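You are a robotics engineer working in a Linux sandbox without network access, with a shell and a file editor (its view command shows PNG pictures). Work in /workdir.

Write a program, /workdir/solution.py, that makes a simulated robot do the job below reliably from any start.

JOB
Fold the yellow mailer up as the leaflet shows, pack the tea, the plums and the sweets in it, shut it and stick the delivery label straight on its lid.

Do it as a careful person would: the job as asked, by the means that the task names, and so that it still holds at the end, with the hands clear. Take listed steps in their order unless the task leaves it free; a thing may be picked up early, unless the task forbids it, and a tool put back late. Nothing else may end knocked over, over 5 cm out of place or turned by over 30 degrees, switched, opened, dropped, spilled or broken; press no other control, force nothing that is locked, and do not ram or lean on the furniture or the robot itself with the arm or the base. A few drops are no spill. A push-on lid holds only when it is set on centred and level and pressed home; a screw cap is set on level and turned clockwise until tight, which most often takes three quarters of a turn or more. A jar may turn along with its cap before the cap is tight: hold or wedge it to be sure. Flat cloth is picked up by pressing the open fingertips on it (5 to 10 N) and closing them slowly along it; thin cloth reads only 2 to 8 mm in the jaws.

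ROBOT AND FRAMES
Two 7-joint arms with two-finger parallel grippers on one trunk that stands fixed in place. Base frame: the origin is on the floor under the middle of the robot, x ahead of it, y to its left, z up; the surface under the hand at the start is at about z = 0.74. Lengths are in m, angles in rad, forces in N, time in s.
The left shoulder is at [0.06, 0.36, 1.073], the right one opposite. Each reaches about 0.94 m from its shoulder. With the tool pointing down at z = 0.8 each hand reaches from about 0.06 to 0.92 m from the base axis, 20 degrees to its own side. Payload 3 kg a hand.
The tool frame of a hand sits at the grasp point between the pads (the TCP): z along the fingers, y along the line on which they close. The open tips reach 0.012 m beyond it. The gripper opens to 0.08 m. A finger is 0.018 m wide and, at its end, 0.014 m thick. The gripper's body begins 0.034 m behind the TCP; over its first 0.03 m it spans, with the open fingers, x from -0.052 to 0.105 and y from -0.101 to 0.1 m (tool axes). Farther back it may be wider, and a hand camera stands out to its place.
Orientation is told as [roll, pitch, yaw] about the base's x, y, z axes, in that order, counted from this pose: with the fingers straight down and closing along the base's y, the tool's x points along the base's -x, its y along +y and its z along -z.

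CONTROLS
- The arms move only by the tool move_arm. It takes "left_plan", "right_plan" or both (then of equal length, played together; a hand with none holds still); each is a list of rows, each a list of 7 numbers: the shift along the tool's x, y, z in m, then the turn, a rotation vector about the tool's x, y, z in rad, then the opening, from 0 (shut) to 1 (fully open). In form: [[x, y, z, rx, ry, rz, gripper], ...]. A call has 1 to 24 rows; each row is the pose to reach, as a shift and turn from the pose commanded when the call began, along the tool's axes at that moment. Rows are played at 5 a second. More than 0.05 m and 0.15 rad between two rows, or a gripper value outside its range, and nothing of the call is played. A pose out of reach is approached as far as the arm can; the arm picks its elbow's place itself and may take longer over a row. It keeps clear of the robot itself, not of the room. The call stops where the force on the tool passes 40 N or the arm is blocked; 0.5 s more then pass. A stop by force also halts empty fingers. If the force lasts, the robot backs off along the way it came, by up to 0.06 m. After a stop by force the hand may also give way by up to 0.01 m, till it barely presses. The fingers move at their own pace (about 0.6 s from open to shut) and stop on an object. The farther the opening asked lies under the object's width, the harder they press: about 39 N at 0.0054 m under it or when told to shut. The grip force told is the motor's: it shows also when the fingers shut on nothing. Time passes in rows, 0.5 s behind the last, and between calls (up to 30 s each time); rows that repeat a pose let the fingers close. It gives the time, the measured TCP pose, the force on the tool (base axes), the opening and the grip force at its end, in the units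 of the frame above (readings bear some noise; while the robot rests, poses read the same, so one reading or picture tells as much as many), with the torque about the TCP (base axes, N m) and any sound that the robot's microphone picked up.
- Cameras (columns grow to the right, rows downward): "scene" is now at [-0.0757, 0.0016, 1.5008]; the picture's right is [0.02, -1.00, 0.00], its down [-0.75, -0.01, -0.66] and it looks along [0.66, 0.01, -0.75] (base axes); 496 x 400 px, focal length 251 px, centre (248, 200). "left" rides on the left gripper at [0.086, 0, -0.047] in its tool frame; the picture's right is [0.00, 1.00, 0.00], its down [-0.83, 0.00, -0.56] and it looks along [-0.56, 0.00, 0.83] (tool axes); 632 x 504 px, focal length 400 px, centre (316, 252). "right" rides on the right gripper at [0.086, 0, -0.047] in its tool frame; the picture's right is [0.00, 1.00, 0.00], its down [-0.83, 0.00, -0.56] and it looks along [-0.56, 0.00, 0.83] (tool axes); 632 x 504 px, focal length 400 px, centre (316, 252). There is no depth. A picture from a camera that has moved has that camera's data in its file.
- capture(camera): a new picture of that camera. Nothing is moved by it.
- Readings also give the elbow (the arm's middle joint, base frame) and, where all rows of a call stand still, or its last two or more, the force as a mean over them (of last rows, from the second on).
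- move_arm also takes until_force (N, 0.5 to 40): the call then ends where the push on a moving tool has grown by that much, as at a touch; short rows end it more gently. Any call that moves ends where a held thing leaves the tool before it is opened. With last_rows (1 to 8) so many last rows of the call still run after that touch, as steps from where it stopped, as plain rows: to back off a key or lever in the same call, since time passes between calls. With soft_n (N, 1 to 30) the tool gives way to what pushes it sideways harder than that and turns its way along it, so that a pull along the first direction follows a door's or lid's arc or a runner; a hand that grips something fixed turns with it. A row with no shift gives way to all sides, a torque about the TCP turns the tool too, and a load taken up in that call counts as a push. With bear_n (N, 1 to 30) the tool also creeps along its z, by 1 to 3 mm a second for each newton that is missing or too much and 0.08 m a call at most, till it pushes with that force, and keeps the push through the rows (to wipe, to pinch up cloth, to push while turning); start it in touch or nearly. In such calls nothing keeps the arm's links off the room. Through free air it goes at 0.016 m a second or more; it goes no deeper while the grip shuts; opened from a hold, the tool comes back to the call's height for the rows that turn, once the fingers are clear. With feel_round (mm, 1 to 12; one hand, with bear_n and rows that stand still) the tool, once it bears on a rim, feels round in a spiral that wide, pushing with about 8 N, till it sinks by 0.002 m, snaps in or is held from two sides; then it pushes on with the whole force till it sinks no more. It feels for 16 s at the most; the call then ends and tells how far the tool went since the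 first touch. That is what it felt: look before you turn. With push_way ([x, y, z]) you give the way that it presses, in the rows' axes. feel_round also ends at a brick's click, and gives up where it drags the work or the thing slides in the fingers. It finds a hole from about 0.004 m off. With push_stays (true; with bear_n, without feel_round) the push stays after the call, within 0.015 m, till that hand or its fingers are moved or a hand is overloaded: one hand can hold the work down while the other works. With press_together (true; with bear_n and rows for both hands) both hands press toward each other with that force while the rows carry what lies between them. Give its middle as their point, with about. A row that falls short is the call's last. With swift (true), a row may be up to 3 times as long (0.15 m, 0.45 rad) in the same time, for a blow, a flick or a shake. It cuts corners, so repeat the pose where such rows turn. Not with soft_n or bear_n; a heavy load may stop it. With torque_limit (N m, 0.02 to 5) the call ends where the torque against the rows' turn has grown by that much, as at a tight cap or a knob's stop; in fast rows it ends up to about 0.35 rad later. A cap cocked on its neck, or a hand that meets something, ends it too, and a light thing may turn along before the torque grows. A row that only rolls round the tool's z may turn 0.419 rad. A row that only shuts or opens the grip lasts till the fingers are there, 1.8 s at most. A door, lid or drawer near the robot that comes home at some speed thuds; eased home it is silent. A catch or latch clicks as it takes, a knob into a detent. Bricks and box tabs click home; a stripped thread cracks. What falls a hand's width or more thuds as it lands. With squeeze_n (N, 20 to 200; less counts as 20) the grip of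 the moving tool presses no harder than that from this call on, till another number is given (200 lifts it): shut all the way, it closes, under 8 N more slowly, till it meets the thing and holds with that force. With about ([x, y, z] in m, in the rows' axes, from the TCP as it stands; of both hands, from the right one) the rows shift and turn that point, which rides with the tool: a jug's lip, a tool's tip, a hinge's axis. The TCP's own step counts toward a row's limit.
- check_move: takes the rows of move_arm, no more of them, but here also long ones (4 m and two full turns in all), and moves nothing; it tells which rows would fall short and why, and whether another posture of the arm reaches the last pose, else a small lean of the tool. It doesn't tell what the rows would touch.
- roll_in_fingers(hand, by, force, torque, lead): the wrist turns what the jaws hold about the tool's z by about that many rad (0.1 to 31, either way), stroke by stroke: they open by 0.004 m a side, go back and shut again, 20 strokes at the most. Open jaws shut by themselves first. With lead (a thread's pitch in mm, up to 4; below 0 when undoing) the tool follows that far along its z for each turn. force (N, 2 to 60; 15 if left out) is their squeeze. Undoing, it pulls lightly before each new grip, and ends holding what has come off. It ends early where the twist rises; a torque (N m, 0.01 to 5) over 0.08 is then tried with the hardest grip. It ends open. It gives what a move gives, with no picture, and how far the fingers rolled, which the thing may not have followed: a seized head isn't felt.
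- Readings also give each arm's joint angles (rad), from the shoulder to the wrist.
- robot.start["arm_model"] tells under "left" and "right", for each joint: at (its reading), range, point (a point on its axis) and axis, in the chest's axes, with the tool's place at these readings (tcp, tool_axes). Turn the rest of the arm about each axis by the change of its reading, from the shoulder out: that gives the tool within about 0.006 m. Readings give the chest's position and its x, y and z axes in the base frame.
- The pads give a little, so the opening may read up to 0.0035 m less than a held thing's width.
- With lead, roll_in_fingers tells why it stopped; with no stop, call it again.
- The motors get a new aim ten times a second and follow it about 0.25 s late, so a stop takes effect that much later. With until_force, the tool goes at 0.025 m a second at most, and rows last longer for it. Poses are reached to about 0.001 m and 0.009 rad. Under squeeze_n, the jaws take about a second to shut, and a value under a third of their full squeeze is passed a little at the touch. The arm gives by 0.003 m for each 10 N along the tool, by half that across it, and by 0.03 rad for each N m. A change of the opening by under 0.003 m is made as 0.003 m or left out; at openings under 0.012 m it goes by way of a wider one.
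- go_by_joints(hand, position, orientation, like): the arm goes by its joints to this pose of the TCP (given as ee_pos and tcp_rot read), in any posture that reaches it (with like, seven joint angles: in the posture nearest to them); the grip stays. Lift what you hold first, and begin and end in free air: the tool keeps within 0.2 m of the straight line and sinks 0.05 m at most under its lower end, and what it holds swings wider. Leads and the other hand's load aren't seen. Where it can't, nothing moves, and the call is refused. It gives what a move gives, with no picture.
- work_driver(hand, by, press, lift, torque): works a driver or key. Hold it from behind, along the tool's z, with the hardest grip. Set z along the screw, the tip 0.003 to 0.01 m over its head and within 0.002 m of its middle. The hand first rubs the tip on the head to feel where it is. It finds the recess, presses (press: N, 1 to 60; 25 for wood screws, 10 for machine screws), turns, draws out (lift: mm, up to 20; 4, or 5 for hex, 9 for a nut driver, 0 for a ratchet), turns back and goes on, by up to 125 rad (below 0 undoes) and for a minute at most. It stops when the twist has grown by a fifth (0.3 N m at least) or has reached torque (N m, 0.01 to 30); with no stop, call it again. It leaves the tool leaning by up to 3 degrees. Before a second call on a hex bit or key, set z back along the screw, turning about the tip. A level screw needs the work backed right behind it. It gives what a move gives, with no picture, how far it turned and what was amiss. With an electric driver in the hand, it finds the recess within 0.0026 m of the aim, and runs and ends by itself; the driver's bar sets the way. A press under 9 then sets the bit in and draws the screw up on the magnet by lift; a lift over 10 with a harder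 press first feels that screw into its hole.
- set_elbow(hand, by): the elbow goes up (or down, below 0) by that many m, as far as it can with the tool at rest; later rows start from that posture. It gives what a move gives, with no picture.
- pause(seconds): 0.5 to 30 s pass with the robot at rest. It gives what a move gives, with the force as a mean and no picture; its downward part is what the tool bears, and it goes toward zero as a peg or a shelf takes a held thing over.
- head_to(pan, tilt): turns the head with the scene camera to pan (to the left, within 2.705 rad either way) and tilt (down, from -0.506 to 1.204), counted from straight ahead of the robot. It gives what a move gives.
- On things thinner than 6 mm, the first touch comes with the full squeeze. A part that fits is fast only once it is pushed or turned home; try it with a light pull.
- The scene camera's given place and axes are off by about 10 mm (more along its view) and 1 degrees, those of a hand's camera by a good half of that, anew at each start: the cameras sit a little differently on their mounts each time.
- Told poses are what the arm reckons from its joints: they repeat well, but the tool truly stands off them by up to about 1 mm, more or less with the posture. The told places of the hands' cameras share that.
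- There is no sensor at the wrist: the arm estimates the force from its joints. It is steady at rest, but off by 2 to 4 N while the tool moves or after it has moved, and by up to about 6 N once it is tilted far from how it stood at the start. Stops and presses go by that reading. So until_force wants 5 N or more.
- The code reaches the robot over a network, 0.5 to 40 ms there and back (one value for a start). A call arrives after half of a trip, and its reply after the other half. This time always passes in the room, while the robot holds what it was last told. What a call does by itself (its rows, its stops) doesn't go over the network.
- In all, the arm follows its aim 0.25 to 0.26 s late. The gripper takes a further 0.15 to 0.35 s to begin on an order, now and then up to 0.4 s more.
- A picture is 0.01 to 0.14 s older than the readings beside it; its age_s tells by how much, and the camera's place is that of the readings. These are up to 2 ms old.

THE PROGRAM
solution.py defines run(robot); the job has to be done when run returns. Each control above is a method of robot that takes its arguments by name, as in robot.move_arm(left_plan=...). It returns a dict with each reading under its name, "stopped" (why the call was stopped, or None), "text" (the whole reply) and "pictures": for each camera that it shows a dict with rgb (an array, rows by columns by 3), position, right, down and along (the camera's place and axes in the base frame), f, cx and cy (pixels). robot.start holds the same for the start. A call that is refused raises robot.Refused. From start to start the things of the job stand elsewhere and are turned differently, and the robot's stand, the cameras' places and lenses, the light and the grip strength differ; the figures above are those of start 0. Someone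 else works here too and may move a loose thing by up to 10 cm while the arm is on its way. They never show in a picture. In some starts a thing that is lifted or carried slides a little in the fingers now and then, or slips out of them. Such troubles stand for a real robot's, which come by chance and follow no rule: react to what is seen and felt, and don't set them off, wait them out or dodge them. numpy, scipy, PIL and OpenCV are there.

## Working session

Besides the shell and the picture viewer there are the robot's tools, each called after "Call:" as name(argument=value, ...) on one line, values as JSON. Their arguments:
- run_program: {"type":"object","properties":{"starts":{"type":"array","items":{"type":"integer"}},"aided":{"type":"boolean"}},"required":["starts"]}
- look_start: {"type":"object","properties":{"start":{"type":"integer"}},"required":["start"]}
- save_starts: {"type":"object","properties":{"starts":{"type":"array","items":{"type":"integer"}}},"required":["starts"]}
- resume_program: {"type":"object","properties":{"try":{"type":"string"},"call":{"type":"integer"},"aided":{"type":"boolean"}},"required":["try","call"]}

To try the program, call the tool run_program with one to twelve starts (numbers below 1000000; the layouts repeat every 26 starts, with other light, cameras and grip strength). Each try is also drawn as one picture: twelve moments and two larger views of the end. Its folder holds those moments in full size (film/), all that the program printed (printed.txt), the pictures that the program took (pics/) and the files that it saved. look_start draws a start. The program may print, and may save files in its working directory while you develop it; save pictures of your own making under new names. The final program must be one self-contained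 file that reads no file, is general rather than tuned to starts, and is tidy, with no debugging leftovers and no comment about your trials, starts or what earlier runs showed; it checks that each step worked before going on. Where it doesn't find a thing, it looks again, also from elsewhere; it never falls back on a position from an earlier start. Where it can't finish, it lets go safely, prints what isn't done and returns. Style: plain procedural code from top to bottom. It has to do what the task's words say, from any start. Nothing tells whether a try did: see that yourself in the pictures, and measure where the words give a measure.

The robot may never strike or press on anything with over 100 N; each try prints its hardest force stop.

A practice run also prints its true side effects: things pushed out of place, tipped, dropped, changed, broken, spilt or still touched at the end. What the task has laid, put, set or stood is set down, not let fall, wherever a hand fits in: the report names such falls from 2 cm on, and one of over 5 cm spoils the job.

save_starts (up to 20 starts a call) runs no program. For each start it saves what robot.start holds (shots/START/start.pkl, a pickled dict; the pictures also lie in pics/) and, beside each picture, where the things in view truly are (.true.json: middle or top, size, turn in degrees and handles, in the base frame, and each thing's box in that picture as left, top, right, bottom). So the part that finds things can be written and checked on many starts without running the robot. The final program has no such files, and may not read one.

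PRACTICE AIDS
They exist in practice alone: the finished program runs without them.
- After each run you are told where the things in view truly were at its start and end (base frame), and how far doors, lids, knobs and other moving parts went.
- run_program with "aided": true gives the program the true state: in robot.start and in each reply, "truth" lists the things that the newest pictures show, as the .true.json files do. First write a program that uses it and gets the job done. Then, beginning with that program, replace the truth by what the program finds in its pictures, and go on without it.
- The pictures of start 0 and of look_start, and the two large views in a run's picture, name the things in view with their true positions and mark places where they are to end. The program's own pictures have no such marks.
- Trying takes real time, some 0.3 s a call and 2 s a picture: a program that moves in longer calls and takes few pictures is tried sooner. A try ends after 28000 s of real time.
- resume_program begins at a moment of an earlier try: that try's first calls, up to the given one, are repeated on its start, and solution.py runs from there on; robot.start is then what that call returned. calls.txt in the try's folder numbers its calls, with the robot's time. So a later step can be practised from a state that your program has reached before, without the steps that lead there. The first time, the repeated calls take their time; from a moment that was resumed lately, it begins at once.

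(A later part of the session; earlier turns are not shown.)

```bash
cd /workdir && cat dev/src/b_model.py dev/src/c_see.py
```

```text
# ---------------------------------------------------------------- the things
# The mailer's frame: origin under the middle of its base, x along its length to the right, y toward the lid.
# A panel is (parent, a point on its crease, the way it extends, outline on the flat blank).
# A place is (x, y, yaw) on the table.

HALF_CARD = 0.0015
CARTONS = {'tea': (0.044, 0.078, 0.024), 'plums': (0.040, 0.072, 0.022), 'sweets': (0.040, 0.064, 0.018)}
LABEL = (0.06, 0.08)
FEEDER = (0.12, 0.118, 0.075)
FEEDER_BEHIND = 0.043   # from the middle of the label to that of its feeder


def strip(half_width, y0, y1):
    return [(-half_width, y0), (half_width, y0), (half_width, y1), (-half_width, y1)]


def mailer_panels():
    corner = [(0.0605 + 0.022 * np.cos(a), 0.263 + 0.022 * np.sin(a)) for a in np.linspace(0, np.pi / 2, 4)]
    tuck = [(0.0825, 0.230)] + corner
    ear = [(0.095, 0.061), (0.144, 0.061), (0.1475, 0.065), (0.1475, 0.1005), (0.1235, 0.1145), (0.095, 0.1165)]
    wing = [(0.0875, 0.121), (0.0985, 0.123), (0.1095, 0.130), (0.1215, 0.143), (0.139, 0.169),
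            (0.139, 0.206), (0.0875, 0.224)]
    panels = {
        'base': (None, (0, 0), (0, 0), strip(0.098, -0.058, 0.058)),
        'front': ('base', (0, -0.058), (0, -1), strip(0.095, -0.119, -0.058)),
        'back': ('base', (0, 0.058), (0, 1), strip(0.095, 0.058, 0.118)),
        'lid': ('back', (0, 0.118), (0, 1), strip(0.0875, 0.118, 0.230)),
        'tuck': ('lid', (0, 0.230), (0, 1), tuck + [(-x, y) for x, y in tuck[::-1]]),
    }
    for side in HAND:
        for name, parent, crease, outline in [
                ('front ear', 'front', 0.095, [(x, -y) for x, y in ear]),
                ('back ear', 'back', 0.095, ear),
                ('wing', 'lid', 0.0875, wing),
                ('outer', 'base', 0.098, [(0.098, -0.059), (0.159, -0.059), (0.159, 0.059), (0.098, 0.059)]),
                ('top', ('outer', side), 0.159, [(0.159, -0.057), (0.166, -0.055), (0.166, 0.055), (0.159, 0.057)]),
                ('inner', ('top', side), 0.166, [(0.166, -0.055), (0.2245, -0.052), (0.2245, 0.052), (0.166, 0.055)])]:
            panels[name, side] = (parent, (side * crease, 0), (side, 0), [(side * x, y) for x, y in outline])
    return panels


PANELS = mailer_panels()


def prism(outline, low, high):
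    """The corners of a solid with this outline."""
    return np.array([(x, y, z) for z in (low, high) for x, y in outline])


CARD = {name: prism(panel[3], 0, 2 * HALF_CARD) for name, panel in PANELS.items()}


def panel_places(angles):
    """For each panel the turn and shift that take it from the flat blank to its folded place.
    By the angle 'rock' the whole mailer has tipped back about its back crease."""
    def about(crease, outward, angle):
        fold = turned(vec(outward[1], -outward[0], 0) * angle * DEG)
        hinge = vec(*crease, HALF_CARD)
        return fold, hinge - fold @ hinge

    places = {'base': about((0, 0.058), (0, -1), angles.get('rock', 0))}
    for name, (parent, crease, outward, _) in PANELS.items():
        if parent:
            (axes, shift), (fold, offset) = places[parent], about(crease, outward, angles.get(name, 0))
            places[name] = axes @ fold, shift + axes @ offset
    return places


def placed(points, place):
    """Base coordinates of points that are given in the frame of a place."""
    return np.asarray(points, float) @ about_z(place[2]).T + vec(place[0], place[1], TABLE)


def place_of(values):
    return vec(values['x'], values['y'], values['yaw'] * DEG)


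def values_of(place):
    return {'x': place[0], 'y': place[1], 'yaw': place[2] / DEG}


def mailer_solids(values):
    return [placed(CARD[name] @ axes.T + shift, place_of(values)) for name, (axes, shift) in panel_places(values).items()]


def block(size, low=0.0, y=0.0):
    return prism(strip(size[0] / 2, y - size[1] / 2, y + size[1] / 2), low, low + size[2])


def finger_solids(side):
    position, axes, width = measured(side)
    finger = np.vstack([prism(strip(0.011, -0.005, 0.016), -0.008, 0.014), prism(strip(0.013, 0, 0.03), -0.04, -0.02)])
    return [position + ((finger + vec(0, width / 2, 0)) * vec(1, sign, 1)) @ axes.T for sign in (1, -1)]


def arm_solids(side):
    """Rough solids round the hand, its camera, the wrist and the forearm."""
    position, axes, _ = measured(side)
    parts = [block((0.075, 0.21, 0.085), -0.115), block((0.11, 0.11, 0.2), -0.31), block((0.17, 0.04, 0.07), -0.1) + vec(0.025, 0, 0)]
    cube = block((0.15, 0.15, 0.15), -0.075)
    forearm = np.vstack([cube + position - 0.26 * axes[:, 2], cube + reading(side, 'elbow')])
    return [position + part @ axes.T for part in parts] + [forearm]


# ---------------------------------------------------------------- seeing
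# A thing is a list of convex solids. Its place and its angles are found by fitting their outline to a colour map.

HUES = {'mailer': (32, 64, 0.62), 'sweets': (8, 33, 0.6), 'tea': (125, 190, 0.5), 'plums': (275, 345, 0.42)}
CAMERAS = ('scene', 'left', 'right')


def project(view, points, mount=None):
    """Pixels and depths of points. `mount` is how far the camera sits off its told place and axes."""
    mount = world['mounts'][view['camera']] if mount is None else mount
    local = ((points - view['position']) @ view['axes'] - mount[:3]) @ turned(mount[3:])
    depth = np.maximum(local[..., 2], 0.005)
    return view['centre'] + view['f'] * local[..., :2] / depth[..., None], depth


def on_plane(view, pixels, height=0.0):
    """Where the rays of pixels meet the level plane at `height` over the table."""
    mount = world['mounts'][view['camera']]
    rays = np.concatenate([(pixels - view['centre']) / view['f'], np.ones_like(pixels[..., :1])], -1)
    rays = rays @ (view['axes'] @ turned(mount[3:])).T
    eye = view['position'] + view['axes'] @ mount[:3]
    return eye + rays * (TABLE + height - eye[2]) / np.minimum(rays[..., 2:], -0.01)


def sample(image, pixels):
    pixels = np.asarray(pixels, np.float32)
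    return cv2.remap(image, pixels[..., 0], pixels[..., 1], cv2.INTER_LINEAR, borderMode=cv2.BORDER_REPLICATE)


def painted(view, solids, shrink=1):
    """The pixels that the solids cover, in a picture `shrink` times smaller."""
    mask = np.zeros([n // shrink for n in view['value'].shape], np.uint8)
    for solid in solids:
        pixels, depth = project(view, solid)
        if depth.min() > 0.01:
            cv2.fillConvexPoly(mask, cv2.convexHull((((pixels + 0.5) / shrink - 0.5) * 8).astype(np.int32)), 1, shift=3)
    return mask > 0


def make_view(camera, picture, arms):
    """A picture balanced on the grey of the table, with the pixels that show the table and those that an arm hides."""
    rgb = picture['rgb'].astype(np.float32)
    view = {'camera': camera, 'position': np.array(picture['position']), 'f': picture['f'],
            'axes': np.array([picture['right'], picture['down'], picture['along']]).T,
            'centre': vec(picture['cx'], picture['cy']) - 0.5, 'value': rgb.max(2)}
    view['hidden'] = painted(view, arms)
    ground = on_plane(view, np.dstack(np.meshgrid(np.arange(rgb.shape[1]), np.arange(rgb.shape[0]))).astype(float))
    near, far = world['table span']
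    view['table'] = (ground[..., 0] > near) & (ground[..., 0] < far) & (abs(ground[..., 1]) < 0.57)
    seen = cv2.blur(rgb, (5, 5))[view['table'] & ~view['hidden']]
    seen = (seen if len(seen) > 2000 else rgb.reshape(-1, 3))[::7]
    blue = seen[:, 2] / (seen.sum(1) + 1)
    grey = np.median(seen[blue > np.percentile(blue, 90) - 0.05], 0)
    hsv = cv2.cvtColor(cv2.GaussianBlur(rgb * (grey.mean() / grey), (0, 0), 0.6), cv2.COLOR_RGB2HSV)
    view.update(hue=hsv[..., 0], saturation=hsv[..., 1] * hsv[..., 2] / (hsv[..., 2] + 8), value=hsv[..., 2] / grey.mean())
    return view


def take_view(camera):
    picture = world['robot'].capture(camera=camera)['pictures'][camera]
    arms = [solid for side in HAND for solid in finger_solids(side) + arm_solids(side) * (HAND[side] != camera)]
    return make_view(camera, picture, arms)


def colour_map(view, name):
    """About 1 where the picture has the colour of that thing, 0 on the table."""
    low, high, saturation = HUES[name]
    return (view['saturation'] / saturation * ((view['hue'] > low) & (view['hue'] < high))).astype(np.float32)


def outline_samples(view, solids, mount):
    """Points along the common outline of the solids: the two corners each lies between, its part of the way, its normal."""
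    corners = np.vstack(solids)
    pixels, depth = project(view, corners, mount)
    hulls, pairs, parts = [], [], []
    for first, solid in zip(np.cumsum([0] + [len(s) for s in solids]), solids):
        if depth[first:first + len(solid)].min() < 0.02:
            continue
        hull = first + cv2.convexHull(pixels[first:first + len(solid)].astype(np.float32), returnPoints=False).ravel()
        hulls.append(hull)
        for a, b in zip(hull, np.roll(hull, -1)):
            count = int(np.linalg.norm(corners[a] - corners[b]) / 0.005) * (np.linalg.norm(pixels[a] - pixels[b]) > 2)
            pairs += [(a, b)] * count
            parts += list((np.arange(count) + 0.5) / max(count, 1))
    pairs, parts = np.array(pairs, int).reshape(-1, 2), np.array(parts)[:, None]

    def normals_of(a, b):
        along = pixels[b] - pixels[a]
        return along[:, ::-1] * vec(1, -1) / (np.linalg.norm(along, axis=1, keepdims=True) + 1e-9)

    normals = normals_of(*pairs.T)
    spots = project(view, corners[pairs[:, 0]] * (1 - parts) + corners[pairs[:, 1]] * parts, mount)[0]
    keep = ((spots > 4) & (spots < vec(*view['value'].shape[::-1]) - 5)).all(1)
    for hull in hulls:
        sides = normals_of(hull, np.roll(hull, -1))
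        for out in (0.3, 3.5):
            keep &= ((spots + out * normals) @ sides.T - (pixels[hull] * sides).sum(1)).max(1) > 0
    keep[keep] = ~view['hidden'][spots[keep, 1].astype(int), spots[keep, 0].astype(int)]
    return pairs[keep], parts[keep], normals[keep]


def find_edges(colour, spots, normals, reach):
    """How far out along each normal, within `reach` pixels, the colour ends; NaN where it doesn't."""
    taps = np.linspace(-1, 1, 33) * reach[:, None]
    profile = sample(colour, spots[:, None] + taps[..., None] * normals[:, None])
    high, low = profile.max(1, keepdims=True), profile.min(1, keepdims=True)
    profile = profile - (np.minimum(high, 1.2) + low) / 2
    ends = (profile[:, :-1] > 0) & (profile[:, 1:] <= 0) & (high - low > 0.45)
    crossing = taps[:, :-1] + np.diff(taps) * profile[:, :-1] / np.maximum(-np.diff(profile), 1e-6)
    crossing = np.where(ends, crossing, np.inf)
    best = crossing[np.arange(len(spots)), abs(crossing).argmin(1)]
    return np.where(np.isfinite(best), best, np.nan)


def fit_outline(views, colours, build, guess, spread, reaches=(0.012, 0.007, 0.004, 0.003, 0.003)):
    """Refines the values named in `spread`, which tells how far each may be off its guess.
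    Returns the values and, for each view, how many points of the outline were in sight and how many of them fit."""
    names, prior = list(spread), np.array(list(spread.values()))

    def values_at(change):
        return {**guess, **{name: guess.get(name, 0) + step for name, step in zip(names, change * prior)}}

    def mount_of(values, view):
        return world['mounts'][view['camera']] + [values.get((view['camera'], i), 0) for i in range(6)]

    def spots_of(values, samples):
        corners = np.vstack(build(values))
        return [project(view, corners[pairs[:, 0]] * (1 - parts) + corners[pairs[:, 1]] * parts, mount_of(values, view))
                for view, (pairs, parts, _) in zip(views, samples)]

    def outward(values, samples):
        return np.concatenate([(spots * s[2]).sum(1) for (spots, _), s in zip(spots_of(values, samples), samples)])

    change, counts = np.zeros(len(names)), []
    for reach in reaches:
        values = values_at(change)
        samples = [outline_samples(view, build(values), mount_of(values, view)) for view in views]
        gaps, noise = [], []
        for view, colour, (spots, depth), (_, _, normals) in zip(views, colours, spots_of(values, samples), samples):
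            gaps.append(find_edges(colour, spots, normals, reach * view['f'] / depth + 2) if len(spots) else depth)
            noise.append(np.hypot(0.5, 0.0006 * view['f'] / depth))
        counts = [(len(g), int((abs(g) < 2.5 * n).sum())) for g, n in zip(gaps, noise)]
        gaps, noise = np.concatenate(gaps), np.concatenate(noise)
        found, now = np.isfinite(gaps), outward(values, samples)
        slopes = np.array([outward(values_at(change + 0.01 * step), samples) - now for step in np.eye(len(names))]).T / 0.01
        slopes, gaps = (slopes / noise[:, None])[found], (gaps / noise)[found]
        step = np.zeros(len(names))
        for _ in range(6):
            weighted = slopes.T * 0.3 / (1 + ((gaps - slopes @ step) / (reach * 400)) ** 2)
            step = np.linalg.solve(weighted @ slopes + np.eye(len(names)), weighted @ gaps - change)
        change += step
    return values_at(change), np.array(counts)


def area_score(views, colours, build, centre):
    """Makes a function that tells how much of the colour, in square cm, a thing covers, less how much of other colours."""
    gains = []
    for view, colour in zip(views, colours):
        shrink = 2 if view['camera'] == 'scene' else 4
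        gain = np.where(colour > 0.5, np.where(view['table'], 1, 0.3 * (view['saturation'] < 0.85)), -1) * ~view['hidden']
        gain = cv2.resize(gain.astype(np.float32), [n // shrink for n in gain.shape[::-1]], interpolation=cv2.INTER_AREA)
        gains.append((view, shrink, gain * (100 * shrink * np.linalg.norm(view['position'] - centre) / view['f']) ** 2))

    def score(values):
        solids = build(values)
        return sum(gain[painted(view, solids, shrink)].sum() for view, shrink, gain in gains)

    return score


def climb(score, values, steps, rounds=3):
    """Changes one value at a time for as long as the score grows, in ever smaller steps."""
    best = score(values)
    for scale in 0.5 ** np.arange(rounds):
        for _ in range(12):
            before = best
            for name, step in steps.items():
                for sign in (1, -1):
                    trial = {**values, name: values[name] + sign * step * scale}
                    gain = score(trial)
                    if gain > best + 0.2:
                        values, best = trial, gain
                        break
            if best == before:
                break
    return values, best


def blobs(mask, least):
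    """The pixels of the mask's blobs of at least that size, the largest first."""
    count, labels, stats, _ = cv2.connectedComponentsWithStats(mask.astype(np.uint8))
    order = [i for i in 1 + np.argsort(-stats[1:, cv2.CC_STAT_AREA]) if stats[i, cv2.CC_STAT_AREA] >= least]
    return [np.argwhere(labels == i)[:, ::-1].astype(float) for i in order[:6]]


def from_above(view, image, xs, ys):
    """The picture laid out on the table, with x down its rows and y along its columns."""
    x, y = np.meshgrid(xs, ys, indexing='ij')
    return sample(image.astype(np.float32), project(view, np.dstack([x, y, np.full_like(x, TABLE)]))[0])


def find_table_edge(view):
    """The x at which the grey of the table top begins."""
    xs = np.arange(0.1, 0.7, 0.002)
    colour = np.percentile(from_above(view, view['saturation'], xs, np.arange(-0.45, 0.45, 0.01)), 30, axis=1)
    step = 10 + np.argmax([colour[i - 8:i].mean() - colour[i:i + 8].mean() - colour[i:i + 60].mean() for i in range(10, 220)])
    part = colour[step - 5:step + 7]
    top = part.argmax()
    return np.interp(-(part[top] + part[-1]) / 2, -np.minimum.accumulate(part[top:]), xs[step - 5 + top:step + 7])


def find_blank(views):
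    """Searches the scene picture, the first of the views, for the flat blank."""
    colours = [colour_map(view, 'mailer') for view in views]
    spots = blobs(cv2.morphologyEx(((colours[0] > 0.5) & views[0]['table']).astype(np.uint8), cv2.MORPH_OPEN, np.ones((3, 3))), 300)
    if not spots:
        raise Failed('the mailer was not seen')
    middle = on_plane(views[0], spots[0]).mean(0)
    score = area_score(views, colours, mailer_solids, middle)
    trials = [values_of(vec(*middle[:2] - 0.06 * way(yaw + 90), yaw * DEG)) for yaw in range(0, 360, 15)]
    trials = [climb(score, trial, {'x': 0.02, 'y': 0.02, 'yaw': 6}) for trial in sorted(trials, key=score)[-4:]]
    return max(trials, key=lambda trial: trial[1])[0]
```

```bash
cd /workdir && cat dev/src/e_fold.py
```

```text
# ---------------------------------------------------------------- folding
# Poses are written for the right hand on the right half and mirrored by `side`.

def rest_pose(side):
    return pose_at(side, (0.24, -0.04, 0.16), tool_axes(-90), 0.05)


def press_card(side, point, axes, width=FULL, force=25, hover=0.10, slow=0.025):
    """Pins the card to the table with both finger tips."""
    x, y = point
    move(side, pose_at(side, (x, y, hover), axes, width), pose_at(side, (x, y, slow), axes, width))
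    resync(side)
    move(side, pose_at(side, (x, y, 0.012), axes, width), step=0.004)
    if not feel(side, pose_at(side, (x, y, -0.003), axes, width), step=0.001):
        raise Failed('the card was not felt')
    bear_down(side, force)


def drag_mailer(goal):
    """Slides the flat blank toward `goal` under the finger tips of both hands."""
    start = world['mailer']
    change = vec(*(goal - start)[:2], wrap(goal[2] - start[2]))
    line = way(-90 - (start[2] + change[2] / 2) / DEG)
    axes = {side: tool_axes(-90 * side, (8, -10 * side)) for side in HAND}

    def tips(side, part):
        place = start + change * part
        return vec(*place[:2], 0) + about_z(place[2]) @ vec(*(vec(0, 0.015) + side * 0.11 * line), 0)

    def above(side, height):
        return tips(side, 0) + UP * (TABLE + TIP + height), axes[side], 0

    move_both({side: [above(side, 0.09), above(side, 0.02)] for side in HAND})
    for side in HAND:
        resync(side)
        move(side, above(side, 0.010), step=0.005)
        if not feel(side, above(side, -0.002)):
            raise Failed('the blank was not felt')
    low = {side: aim(side)[0] - UP * 0.0028 - tips(side, 0) for side in HAND}
    count = int(max(np.linalg.norm(tips(side, 1.15) - tips(side, 0)) for side in HAND) / 0.006) + 2
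    move_both({side: [(low[side] + tips(side, part), axes[side], 0) for part in [0, 0, *np.linspace(0, 1.15, count)]]
               for side in HAND}, ease=False)
    move_both({side: [shifted(aim(side), UP * 0.01), shifted(aim(side), UP * 0.09)] for side in HAND})


def press_flap(side):
    press_card(side, (0.18, 0), tool_axes(0, (18, 0)))


def pinch_front_wall(side, angle, x=0.06):
    """Holds the mailer by its front wall, which then stands at `angle`."""
    axes = turned(vec(90 - angle, 0, 0) * DEG) @ tool_axes(0, (15, 0))
    grip = vec(x, -0.058, HALF_CARD) + 0.036 * vec(0, -way(angle)[0], way(angle)[1])
    move(side, pose_at(side, grip - axes[:, 2] * 0.08, axes, 0.06), pose_at(side, grip - axes[:, 2] * 0.035, axes, 0.06))
    resync(side)
    move(side, pose_at(side, grip, axes, 0.06), step=0.01)
    set_width(side, 0, squeeze_n=60)


def let_go(side, width=0.04, height=0.06):
    set_width(side, width)
    move(side, shifted(aim(side), -aim(side)[1][:, 2] * height), step=0.02)
    resync(side)


def lift_front_edge(side, x, crease, angles, spare, dwell):
    """A pad gets under the overhanging front edge and carries it round the crease at y = `crease`."""
    reach = 0.119 + crease

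    def at(angle, gap=0.0):
        lean = np.interp(angle, [0, 15, 55, 75], [22, 28, 28, 15])
        width = np.interp(angle, [45, 80], [FULL, 0.03])
        slope = max(angle, 90 - lean)
        edge = vec(0, crease, HALF_CARD) + reach * vec(0, -way(angle)[0], way(angle)[1])
        edge -= HALF_CARD * vec(0, way(angle)[1], way(angle)[0])
        tip = edge + 0.014 * vec(0, way(slope)[0], -way(slope)[1]) - gap * vec(0, *way(lean))
        return pose_at(side, tip + vec(x, 0, 0), tool_axes(0, (8, -lean)), width, (0, width / 2, TIP))

    start = at(angles[0], 0.008)
    move(side, shifted(start, UP * 0.10), shifted(start, -start[1][:, 2] * 0.03))
    resync(side)
    move(side, start, at(angles[0]), step=0.006)
    for chunk in np.array_split(angles, 3):
        move(side, *[at(angle) for angle in chunk], ease=False)
        note('edge %d' % chunk[-1], side)
    wait(dwell)
    back = [at(angle) for angle in angles[::-1] if angle > spare]
    move(side, *back, at(spare, 0.01), shifted(at(spare, 0.02), UP * 0.04), step=0.015, ease=False)
    resync(side)


def wing_stroke(side, rest, top):
    """Poses in which the right hand's rear pad carries the lid wing round the back crease."""
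    stroke = []
    for angle in np.concatenate([np.arange(rest, rest + 24, 3), np.arange(rest + 24, top + 1, 4)]):
        bent = {'back': angle, 'lid': 7 * min(1, (angle - rest) / 24)}
        axes, shift = panel_places(bent)['wing', 1]
        edge, slope = axes @ vec(0.108, 0.217, 0) + shift, angle + bent['lid']
        ramp = np.interp(slope, [35, 60], [20, 0])
        lean = np.interp(slope, [15, 60, 100], [12, 25, 35])
        bearing = np.interp(slope, [35, 80], [71, 90])
        tool = tool_axes(bearing - 90, ramp * way(bearing) + vec(lean, 0))
        point = edge - 0.018 * vec(0, *way(max(slope, 90 - ramp)))
        width = np.interp(slope, [45, 90], [FULL, 0.04])
        stroke.append((pose_at(side, point, tool, width, (0, -width / 2, TIP)), bent))
    return stroke


def sweep_wing(side, rest, top, dwell):
    path = [pose for pose, _ in wing_stroke(side, rest, top)]
    frame = about_z(world['mailer'][2])
    back, out = frame @ vec(side * 0.004, 0.012, 0), frame @ vec(side * 0.07, 0, 0)
    move(side, shifted(path[0], back + out + UP * 0.06), shifted(path[0], back + out))
    resync(side)
    move(side, shifted(path[0], back), path[0], step=0.01)
    for chunk in np.array_split(range(len(path)), 3):
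        move(side, *[path[i] for i in chunk], ease=False)
        note('wing', side)
    wait(dwell)
    move(side, *path[-2:10:-2], shifted(path[11], back), shifted(path[11], back + out))
    resync(side)


def park(side):
    """Takes a hand up and out to its own side and unwinds its wrist."""
    position, axes, width = aim(side)
    out = min(world['mailer'][1] * side - 0.30, -0.25) * side
    place = vec(0.48, out, TABLE + 0.19)
    clear = position + UP * max(0, TABLE + 0.13 - position[2])
    move_both({side: [(clear, axes, width), (place, axes, width)]})
    tool = Rotation.from_matrix(tool_axes(-135 * side) @ TOOL_DOWN).as_euler('xyz')
    note_reply(world['robot'].go_by_joints(hand=HAND[side], position=place.tolist(), orientation=tool.tolist(),
                                           like=[0.1 * side, 0.1, 0, 2.4, 0, 0.7, 0.8 * side]))
    resync(side)


def crease_walls(far):
    """`far` is the hand whose shoulder is farther from the mailer; it does the work that lies close to the robot."""
    press_card(-far, (0.06, 0.072), tool_axes(-90, (0, 35)), 0.05, 22)
    note('back held')
    lift_front_edge(far, 0.03, 0.058, np.arange(0, 55, 2), 8, 5)
    lift_off(-far, 0.06)
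    note('back creased'); true_frame()
    press_card(-far, (0.055, 0.008), tool_axes(-90, (0, 23)), 0.06, 27, 0.08, 0.03)
    note('base held'); true_frame()
    lift_front_edge(far, 0.075, -0.058, np.concatenate([np.arange(0, 24, 3), np.arange(24, 135, 6)]), 55, 12)
    note('front raised'); true_frame()


def slide_mailer(side, goal):
    """Slides the mailer to `goal` by the hand that grips it."""
    start, held = world['mailer'], aim(side)
    turn = about_z(wrap(goal[2] - start[2]))
    move(side, (vec(*goal[:2], 0) + turn @ (held[0] - vec(*start[:2], 0)) + UP * 0.001, turn @ held[1], 0), step=0.012)
    world['mailer'] = goal


def ear_place(end, wall, ear, radius, height):
    """Point on an ear's outer face at `height` along the wall, and that face's outward normal; end is -1 at the front."""
    up = vec(0, end * way(wall)[0], way(wall)[1])
    inward = vec(0, -end * way(wall)[1], way(wall)[0])
    along = vec(way(ear)[0], 0, 0) + inward * way(ear)[1]
    normal = vec(way(ear)[1], 0, 0) - inward * way(ear)[0]
    return vec(0.095, end * 0.058, HALF_CARD) + up * height + along * radius + normal * HALF_CARD, normal


def ear_stroke(side, end, rest):
    """Poses that sweep an ear round to its wall, which gives way as it is pushed.
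    At the back the hand swings round with the ear, so that its body keeps clear of the lid."""
    stroke = []
    knots = [-20, 10, 50, 70, 90, 110, 140, 170]
    for ear in [-25] + list(range(0, 161, 10)):
        wall = rest + np.interp(ear, [-25, 0, 20, 50, 90, 150], [0, 4, 14, 12, 4, P.get('give', -4)])
        if end > 0:
            camera = np.interp(ear, knots, [-10, -10, -35, -48, -62, -75, -90, -90])
            lean = (np.interp(ear, knots, [38, 36, 34, 26, 16, 8, 0, 0]), np.interp(ear, knots, [-6, 0, 0, 0, -2, -3, -8, -10]))
            width, tip = np.interp(ear, knots, [0.08, 0.08, 0.07, 0.05, 0.04, 0.04, 0.04, 0.04]), 0.028
        else:
            camera, lean = 0, (0, -8)
            width, tip = np.interp(ear, [30, 80, 100], [0.04, 0.022, 0.012]), np.interp(ear, [30, 70], [0.022, 0.029])
        height = np.interp(ear, [40, 90], [0.04, 0.03])
        point, normal = ear_place(end, wall, ear, np.interp(ear, [0, 90, 150], [0.042, 0.036, 0.038]), height)
        point[2] = tip
        axes = tool_axes(camera, lean)
        facing = np.clip(3 * axes.T @ -unit(normal * vec(1, 1, 0)), -1, 1)
        spot = (0.009 * facing[0], -width / 2 if end > 0 else width / 2 + 0.014 * max(0, facing[1]), TIP)
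        stroke.append((pose_at(side, point, axes, width, spot), wall, ear))
    return stroke


def fold_ear(side, end, rest):
    path = [pose for pose, _, _ in ear_stroke(side, end, rest)]
    out = about_z(world['mailer'][2]) @ vec(side * 0.06, 0, 0)
    move(side, shifted(path[0], out + UP * 0.06), shifted(path[0], out * (end > 0) + UP * 0.02), path[0])
    resync(side)
    move(side, *path[:5], step=0.01)
    note('ear 30', side)
    move(side, *path[5:11], step=0.01)
    note('ear 90', side)
    move(side, *path[11:], step=0.01)
    note('ear over', side)
    move(side, *path[-2:7:-1], shifted(path[8], out / 3 + UP * 0.02), shifted(path[8], out + UP * 0.07), step=0.02)
    note('ear rest', side)


def flap_pose(side, x, z, lean, width, back=0.0, y=-0.008):
    """The outer finger's pad, `back` from its tip, at (x, z); the fingers close across the side wall."""
    return pose_at(side, (x, y, z), tool_axes(-90, (lean, 0)), width, (0, -width / 2, TIP - back))


def turned_pose(pose, point, rotvec):
    """A pose turned about a line; both are given in the mailer's frame."""
    turn, centre = turned(about_z(world['mailer'][2]) @ rotvec), in_base(point)
    return centre + turn @ (pose[0] - centre), turn @ pose[1], pose[2]


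def raise_side_wall(side, foot):
    """The other hand, which grips the front wall, tips the mailer about x = -`foot`, so that a pad gets under the flap.
    The flap is then carried up and its inner wall is bent inward."""
    def under(angle, gap=0.0):
        lean = np.interp(angle, [40, 66], [25, 14])
        x, z = vec(0.098, HALF_CARD) + 0.129 * way(angle) + HALF_CARD * way(angle - 90) - gap * way(180 - lean)
        return flap_pose(side, x, z, lean, np.interp(angle, [38, 62], [FULL, 0.016]), np.interp(angle, [40, 66], [0.013, 0.028]), -0.015)

    def gripped(outer, inner, width=0.0):
        x, z = vec(0.098, HALF_CARD) + 0.061 * way(outer) + 0.007 * way(outer + 10) + 0.033 * way(inner)
        return pose_at(side, (x, -0.015, z), tool_axes(-90, (90 - inner, 0)), width)

    def bend(*corners):
        steps = [vec(*a) + (vec(*b) - a) * part for a, b in zip(corners, corners[1:]) for part in (0.25, 0.5, 0.75, 1)]
        move(side, *[gripped(*angles) for angles in steps], ease=False)

    level = aim(-side)
    move(-side, turned_pose(level, (-side * foot, 0, 0), vec(0, -side * 0.027 / (0.2275 + foot), 0)), step=0.004, turn=0.02)
    note('tipped', side)
    start = under(11, 0.010)
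    move(side, shifted(start, UP * 0.09), shifted(start, -start[1][:, 2] * 0.03))
    resync(side)
    move(side, start, under(11), step=0.006)
    move(-side, shifted(level, -UP * 0.001), step=0.004, turn=0.02)
    note('under', side)
    move(side, *[under(angle) for angle in range(14, 45, 3)], ease=False)
    note('flap 44', side)
    move(side, *[under(angle) for angle in range(45, 67, 3)], gripped(56, 76, 0.016), ease=False)
    note('flap up', side)
    set_width(side, 0)
    bend((56, 76), (76, 82), (50, 56), (28, 50))
    note('down', side)
    bend((28, 50), (16, 58), (12, 82), (12, 108))
    note('bent', side)
    wait(4)
    bend((12, 108), (45, 110), (76, 114))
    note('up', side)
    wait(2)
    bend((76, 114), (44, 92))
    let_go(side, 0.03, 0.05)
    note('flap rest', side)


def ear_hold_pose(side, height, width, x=0.102, y=0.0):
    """A hand lying nearly level, the sides of its finger tips on the top edges of both ears."""
    return pose_at(side, (x, y, height), tool_axes(180, (78, 0)), width, (-0.009, 0, 0.003))


def draw_walls_upright(side):
    """Bears on the two ears of one side and shuts the fingers, which draws the front and back walls upright."""
    move(side, pose_at(side, (0.22, -0.03, 0.13), tool_axes(-90, (40, 0)), FULL), ear_hold_pose(side, 0.10, FULL, 0.2),
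         ear_hold_pose(side, 0.075, FULL, 0.15))
    resync(side)
    for y, widths in [(0.004, [FULL, 0.07, 0.06, 0.05, 0.04]), (0, [FULL, 0.07, 0.06, 0.05, 0.04, 0.047])]:
        move(side, shifted(aim(side), UP * (TABLE + 0.085 - aim(side)[0][2])), step=0.01)
        move(side, ear_hold_pose(side, 0.072, FULL, y=y), step=0.015)
        note('B hover', side)
        if not feel(side, ear_hold_pose(side, 0.052, FULL, y=y), force=6, step=0.001):
            raise Failed('the ears were not felt')
        top = spot_now(side, (-0.009, 0, 0.003))[2]
        log('ear top', round(top, 4))
        for index, width in enumerate(widths):
            done = min(index / 4, 1)
            pose = ear_hold_pose(side, top - 0.006 - 0.007 * done, width, y=y * (1 - done))
            move(side, pose, pose)
            if index > 2: note('B %d' % (width * 1000), side)
        if y: wait(3)
    bear_down(side, 22)
    note('B hold', side)


def roll_side_wall(side):
    """The inner finger carries the inner wall round and down while the outer finger holds the outer wall upright;
    the palm then presses the tabs into their slots."""
    move(side, flap_pose(side, 0.252, 0.12, 30, 0.06), flap_pose(side, 0.250, 0.058, 30, 0.06))
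    resync(side)
    note('corner', side)
    move(side, flap_pose(side, 0.229, 0.058, 30, 0.06), flap_pose(side, 0.182, 0.071, 30, 0.06), flap_pose(side, 0.137, 0.070, 30, 0.06), step=0.008)
    note('outer up', side)
    move(side, flap_pose(side, 0.130, 0.046, 34, 0.06), flap_pose(side, 0.115, 0.044, 34, 0.06), step=0.005, turn=0.07)
    note('beside', side)
    move(side, flap_pose(side, 0.1, 0.047, 30, 0.045), step=0.005, turn=0.07)
    note('level', side)
    move(side, flap_pose(side, 0.1, 0.048, 0, 0.04), step=0.005, turn=0.07)
    note('t0', side)
    move(side, flap_pose(side, 0.1, 0.039, 0, 0.034), flap_pose(side, 0.1, 0.030, 0, 0.025), step=0.004)
    note('z30', side)
    move(side, flap_pose(side, 0.102, 0.026, 0, 0.018), step=0.002)
    seat_tabs(side)


def seat_tabs(side):
    """Pinches the double wall flat, keeps the inner pad against it and presses the ridge with the palm till the tabs click."""
    def straddle(x, z, width):
        return pose_at(side, (x, -0.008, z), tool_axes(-90), width)

    middle = 0.0945
    move(side, straddle(middle, 0.021, 0.018), step=0.002)
    move(side, straddle(middle, 0.011, 0.018), step=0.0012)
    for attempt in range(6):
        if 'click' in world['heard']:
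            break
        move(side, straddle(middle, 0.0205, 0.018), step=0.002)
        set_width(side, 0, squeeze_n=60)
        middle = spot_now(side)[0]
        note('pinch %.4f' % middle, side)
        set_width(side, 0.020)
        move(side, straddle(middle + 0.0085, 0.0195, 0.020), step=0.002)
        note('out', side)
        move(side, straddle(middle + 0.0085, 0.010, 0.020), step=0.001)
    move(side, straddle(middle, 0.022, 0.024), straddle(middle, 0.03, 0.024), straddle(middle, 0.09, 0.024), step=0.01)
    note('rolled', side)
```

```bash
cd /workdir && cat dev/src/f_pack.py dev/src/g_shut.py dev/src/h_label.py dev/src/z_dev.py
```

```text
# ---------------------------------------------------------------- packing

FLOOR = 0.003           # the top of the mailer's base
BITE = 0.007            # so much of a carton's height is gripped, which keeps the palm over the walls


def aloft(pose):
    """The pose taken up over the standing lid."""
    return shifted(pose, UP * max(0, TABLE + 0.28 - pose[0][2]))


def pick_carton(name, place):
    """The left hand lifts the carton that lies at `place` (x, y and the bearing of its length)."""
    width, _, height = CARTONS[name]
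    axes = tool_axes(135 + wrap(place[2] / DEG - 135, 180))
    grip = vec(*place[:2], TABLE + height - BITE + TIP) + 0.006 * axes[:, 0], axes, width + 0.022
    move(-1, aloft(aim(-1)), aloft(grip), shifted(grip, UP * 0.025))
    resync(-1)
    move(-1, grip, step=0.008)
    set_width(-1, 0, squeeze_n=20)
    note('gripped ' + name, -1)
    move(-1, shifted(aim(-1), UP * 0.01), aloft(aim(-1)), step=0.035)


def in_tray(x, height, width):
    """The left hand with its finger tips across the tray; higher up it keeps farther from the lid."""
    return pose_at(-1, (-x, np.interp(height, [0.09, 0.12], [-0.002, -0.025]), height), tool_axes(-90), width)


def put_carton(name, x, lowest=0.0):
    width, _, height = CARTONS[name]
    low = max(FLOOR + height - BITE, lowest)
    move(-1, aloft(in_tray(x, 0.12, 0)), in_tray(x, 0.12, 0), in_tray(x, 0.09, 0), step=0.04)
    resync(-1)
    move(-1, in_tray(x, low + 0.016, 0), step=0.012)
    felt = feel(-1, in_tray(x, low - 0.001, 0), step=0.0015)
    note('down %s %s' % (name, felt), -1)
    set_width(-1, width + 0.005)
    move(-1, shifted(aim(-1), UP * 0.012), in_tray(x, 0.09, width + 0.005), in_tray(x, 0.12, width + 0.005), step=0.02)


def spread_cartons():
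    """Pushes the first two cartons apart with the backs of the fingers."""
    set_width(-1, 0)
    move(-1, in_tray(0.002, 0.09, 0), in_tray(0.002, 0.04, 0), step=0.02)
    if feel(-1, in_tray(0.002, 0.020, 0), step=0.002):
        raise Failed('no gap between the cartons')
    move(-1, *[in_tray(0.002, 0.020, width) for width in (0.014, 0.021, 0.028, 0.028)])
    note('spread', -1)
    move(-1, in_tray(0.002, 0.020, 0.022), in_tray(0.002, 0.09, 0.022), in_tray(0.002, 0.12, 0.022), step=0.02)


# ---------------------------------------------------------------- shutting

def ridge_pose(side, x, height):
    """A level hand with the lower edges of its finger tips at `x` and `height`."""
    return pose_at(side, (x, -0.012, height), tool_axes(180, (85, 0)), 0.06, (-0.009, 0, TIP))


def hold_ridge(side):
    """Bears on the top of a finished side wall, clear of the lid."""
    move(side, pose_at(side, (0.24, -0.05, 0.13), tool_axes(-90, (40, 0)), 0.06), ridge_pose(side, 0.2, 0.10), ridge_pose(side, 0.14, 0.075))
    resync(side)
    move(side, ridge_pose(side, 0.0935, 0.071), step=0.015)
    if not feel(side, ridge_pose(side, 0.0935, 0.055), step=0.001):
        raise Failed('the side wall was not felt')
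    bear_down(side, 24)


def leave_ridge(side):
    resync(side)
    move_both({side: [ridge_pose(side, 0.095, 0.072)]}, step=0.006)
    resync(side)
    move(side, ridge_pose(side, 0.13, 0.08), ridge_pose(side, 0.2, 0.11))


def wing_pose(side, wing):
    """A level hand whose front finger has carried the lid wing round to `wing`; the rear finger backs the lid at the end."""
    lid = np.interp(wing, [-20, 0, 20, 50, 90], [0, 3, 10, 8, 0])
    axes, shift = panel_places({'back': 89, 'lid': lid, ('wing', 1): wing})['wing', 1]
    point = axes @ vec(0.0875 + np.interp(wing, [110, 160], [0.04, 0.034]), 0.168, 0) + shift
    width = max(0.0625 - point[1] + np.interp(wing, [110, 150], [0.012, 0]), 0.04 * (wing < 110))
    return pose_at(side, point, tool_axes(180, (85, 0)), width,
                   (0, -width / 2 - 0.014 * np.clip(3 * way(wing)[0], 0, 1), TIP))


def fold_wing(side):
    path = [wing_pose(side, wing) for wing in [-20, *range(0, 161, 10), P.get('wing', 165)]]
    out = about_z(world['mailer'][2]) @ vec(side * 0.06, 0, 0)
    move(side, shifted(path[0], out + UP * 0.02), shifted(path[0], out / 2))
    resync(side)
    move(side, *path[:5], step=0.01)
    note('wing 30', side)
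    move(side, *path[5:11], step=0.01)
    note('wing 90', side)
    move(side, *path[11:], path[-1], step=0.01)
    note('wing over', side)
    wait(2)
    move(side, *path[-2:7:-1], shifted(path[8], out), step=0.02)
    note('wing rest', side)


def tuck_point(lid, tuck, radius, face=HALF_CARD):
    axes, shift = panel_places({'back': 89, 'lid': lid, 'tuck': tuck})['tuck']
    return axes @ vec(0.01, 0.230 + radius, face) + shift


def pinched_tuck(side, lid, tuck, width=0.0, radius=0.033):
    return pose_at(side, tuck_point(lid, tuck, radius), tool_axes(0, (0, 1 - lid - tuck)), width)


def crease_tuck(side):
    """Pinches the tuck flap from above and bends it forward."""
    move(side, aloft(aim(side)), pinched_tuck(side, 0, 0, 0.04, 0.12), pinched_tuck(side, 0, 0, 0.04, 0.07))
    resync(side)
    move(side, pinched_tuck(side, 0, 0, 0.04), step=0.012)
    set_width(side, 0, squeeze_n=60)
    note('tuck pinched', side)
    move(side, *[pinched_tuck(side, -min(10, tuck / 3), tuck) for tuck in range(5, 41, 5)], ease=False)
    note('tuck 40', side)
    move(side, *[pinched_tuck(side, -10, tuck) for tuck in range(45, 81, 5)], ease=False)
    note('tuck 80', side)
    wait(3)
    move(side, *[pinched_tuck(side, lid, tuck) for lid, tuck in [(-7, 70), (-3, 56), (0, 42)]], ease=False)
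    let_go(side, 0.04, 0.045)
    note('tuck rest', side)


def lid_point(lid, radius):
    axes, shift = panel_places({'back': 89, 'lid': lid})['lid']
    return axes @ vec(0.01, 0.118 + radius, 0) + shift


def tucking_pose(side, lid, tuck, radius):
    """The front pad lies on the outside of the tuck flap; the rear finger closes in on the lid as the corner sharpens."""
    front, rear = tuck_point(lid, tuck, radius, 0), lid_point(lid, 0.06)
    chord = rear - front
    lean = np.interp(tuck, [60, 108], [-35, -np.arctan2(chord[2], chord[1]) / DEG])
    width = np.interp(tuck, [92, 108], [FULL, np.linalg.norm(chord)])
    return pose_at(side, front, tool_axes(0, (0, lean)), width, (0, width / 2, TIP))


def lid_pose(side, lid, radius, width, lean=0):
    """The rear finger's tip on the lid, `radius` from its hinge."""
    return pose_at(side, lid_point(lid, radius), tool_axes(0, (0, lean)), width, (0, -width / 2, TIP))


TUCKING = [(0, 20, 0.045), (0, 42, 0.045), (8, 58, 0.044), (16, 76, 0.042), (26, 92, 0.04), (38, 104, 0.036), (48, 112, 0.032),
           (58, 112, 0.029), (70, 110, 0.027)]


def shut_lid(side):
    path = [tucking_pose(side, *state) for state in TUCKING]
    move(side, shifted(path[0], UP * 0.03), path[0])
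    resync(side)
    for index in range(1, len(path), 2):
        move(side, *path[index:index + 2], step=0.007, ease=False)
        note('tucking %s' % (TUCKING[index + 1],), side)
    move(side, *[lid_pose(side, 71, 0.06, width, -9) for width in (0.055, 0.063, 0.071, FULL, FULL)], ease=False)
    note('on lid', side)
    move(side, lid_pose(side, 80, 0.06, FULL, -8), lid_pose(side, 92, 0.06, FULL, -3), step=0.002, ease=False)
    note('92', side)
    move(side, shifted(aim(side), UP * 0.04), step=0.01)
    note('off', side)
    set_width(side, 0.012)
    move(side, lid_pose(side, 70, 0.085, 0.012), lid_pose(side, 82, 0.085, 0.012), step=0.01)
    feel(side, lid_pose(side, 98, 0.085, 0.012), force=15, step=0.0012)
    note('home', side)
    wait(5)
    lift_off(side, 0.06)
    note('shut', side)


# ---------------------------------------------------------------- the label

LABEL_HEIGHT = 0.075    # the label lies this high on its feeder
LABEL_X = 0.02          # where the leaflet shows its middle on the lid
LID_TOP = 0.062
PINCH_LEAN = 55


def label_pose(place, y, height, width):
    """The right hand, leaning toward the label's free end, with its tips `y` from the middle of a label at `place`."""
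    axes = about_z(place[2]) @ tool_axes(0, (0, -PINCH_LEAN))
    tips = vec(*place[:2], TABLE + height) + about_z(place[2]) @ vec(0, y, 0)
    return tips - TIP * axes[:, 2], axes, width


def take_label(place):
    grip = label_pose(place, -0.027, LABEL_HEIGHT, 0.03)
    back = -grip[1][:, 2]
    move(1, shifted(grip, back * 0.05 + UP * 0.08), shifted(grip, back * 0.03))
    resync(1)
    move(1, grip, step=0.008)
    note('at label', 1)
    set_width(1, 0, squeeze_n=20)
    note('pinched', 1)
    move(1, label_pose(place, -0.024, LABEL_HEIGHT + 0.025, 0), step=0.005)
    note('peel 25', 1)
    move(1, label_pose(place, -0.012, LABEL_HEIGHT + 0.055, 0), step=0.006)
    note('peel 55', 1)
    move(1, label_pose(place, -0.012, LABEL_HEIGHT + 0.11, 0), step=0.01)
    note('peeled', 1)
# ---------------------------------------------------------------- dev harness
import builtins, os
np.set_printoptions(precision=4, suppress=True, linewidth=200)
SHORT = {'front wall': 'front', 'back wall': 'back', 'lid': 'lid', 'tuck flap': 'tuck'}
for _s, _h in HAND.items():
    for _a, _b in [('front ear', 'front ear'), ('back ear', 'back ear'), ('lid wing', 'wing'), ('outer wall', 'outer'), ('wall top', 'top'), ('inner wall', 'inner')]:
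        SHORT[_h + ' ' + _a] = (_b, _s)
TRUE = {}
def log(*a):
    with open('log.txt', 'a') as f: builtins.print(*a, file=f)
def nm(k): return k if isinstance(k, str) else 'LR'[k[1] > 0] + ''.join(w[0] if ' ' in k[0] else w[:3] for w in k[0].split())
def take_truth(r):
    out = []
    for t in r.get('truth', []):
        n = t['name'].replace('yellow mailer ', '')
        TRUE[SHORT.get(n, n)] = t
        if 'now' in t and abs(t['now']) > 1.5: out.append(f"{nm(SHORT.get(n, n))}={t['now']:.0f}")
        if n == 'yellow mailer': out.insert(0, f"M{t['centre']}y{t['yaw']:.0f}t{t['tilt']}")
    return ' '.join(out)
def note(tag, side=None, cam=None):
    if P.get('quiet'): return
    r = world['reading']
    fs = ' '.join(f"{HAND[s][0]}F{np.round(about_z(-world['mailer'][2]) @ reading(s, 'force')).astype(int).tolist()}w{reading(s, 'opening') * 1000:.0f}" + (f" e{np.round(reading(s, 'elbow'), 2).tolist()}" if P.get('elbow') else '') for s in (-1, 1))
    pic = world['robot'].capture(camera=cam or (HAND[side] if side and P.get('handcam') else 'scene'))
    if side and P.get('handcam'): fs += f" tip{np.round(spot_now(side) * 1000, 1).tolist()}"
    log(f"t{r['t']:.0f} c{CALLS[0]} {tag}: {take_truth(pic)} | {fs} {world['heard']}"); world['heard'] = ''
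def full(tag):
    for cam in ('left', 'right', 'scene'): take_truth(world['robot'].capture(camera=cam))
    log(f"t{world['reading']['t']:.0f} c{CALLS[0]} {tag}:", take_truth({'truth': list(TRUE.values())}), world['heard']); world['heard'] = ''
    t = TRUE.get('yellow mailer') or dict(centre=[0.479, -0.096], yaw=-90); world['mailer'] = vec(t['centre'][0], t['centre'][1], t['yaw'] * DEG)
def true_frame():
    take_truth(world['robot'].capture(camera='scene'))
    t = TRUE.get('yellow mailer') or dict(centre=[0.479, -0.096], yaw=-90); world['mailer'] = vec(t['centre'][0], t['centre'][1], t['yaw'] * DEG)
CALLS = [0]
class Counting:
    def __init__(self, robot): self.r = robot; self.start = robot.start; self.Refused = robot.Refused
    def __getattr__(self, n):
        f = getattr(self.r, n)
        def g(**k):
            CALLS[0] += 1; r = f(**k)
            if r.get('stopped') and 'until_force' not in k: log('   STOP', CALLS[0], r['stopped'][:150])
            for l in r.get('text', '').split('\n'):
                if ('short' in l or 'reach' in l or 'block' in l) and n not in ('capture', 'set_elbow'): log('   TEXT', CALLS[0], l[:300])
            return r
        return g
def dev_init(robot, call=0):
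    CALLS[0] = call
    world.update(robot=Counting(robot), reading=robot.start, heard='', table=TABLE, aim={})
    for s in HAND:
        p, R, w = measured(s); world['aim'][s] = (p, R, w if w > 0.011 else 0)
    take_truth(robot.start)
def variant(robot):
    P = np.array([[0.5622, 0.2962], [0.6199, 0.2059], [0.5531, 0.1758], [0.6185, 0.2164], [0.6262, 0.252], [0.4825, 0.2557]])
    return int(np.argmin(np.linalg.norm(P - robot.start['left_ee_pos'][:2], axis=1)))
P = {}
EDGES=[[0.602, 0.081, 0.283], [0.476, -0.002, 0.337], [0.528, -0.043, 0.324], [0.382, 0.125, 0.234], [0.381, 0.141, 0.28], [0.532, 0.042, 0.38], [0.479, 0.103, 0.292], [0.483, -0.07, 0.283], [0.391, -0.046, 0.288], [0.377, 0.015, 0.291], [0.539, 0.039, 0.278], [0.477, 0.037, 0.285], [0.612, -0.054, 0.335], [0.51, 0.083, 0.286], [0.586, -0.004, 0.339], [0.609, -0.11, 0.332], [0.401, 0.136, 0.292], [0.4, 0.154, 0.236], [0.451, -0.092, 0.236], [0.465, -0.028, 0.285], [0.565, -0.143, 0.382], [0.566, 0.152, 0.284], [0.46, 0.097, 0.232], [0.539, 0.122, 0.338], [0.565, -0.158, 0.391], [0.395, -0.03, 0.234]]
def straighten(y=None):
    m = world['mailer']; E = np.array(EDGES); e = E[np.argmin(np.linalg.norm(E[:, :2] - m[:2], axis=1)), 2]; e = 0.235 + 0.05 * round((e - 0.235) / 0.05)
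    t = vec(e + 0.119 - 0.020, m[1] if y is None else y, -90 * DEG)
    for _ in range(3):
        d = world['mailer'] - t
        if abs(d[0]) < 0.006 and abs(d[1]) < 0.02 and abs(d[2]) < 2.5 * DEG: break
        drag_mailer(t)
        note('dragged to %s' % t); true_frame()
def angles_now():
    for cam in ('left', 'right'): take_truth(world['robot'].capture(camera=cam))
    return {k: t['now'] for k, t in TRUE.items() if 'now' in t}
```

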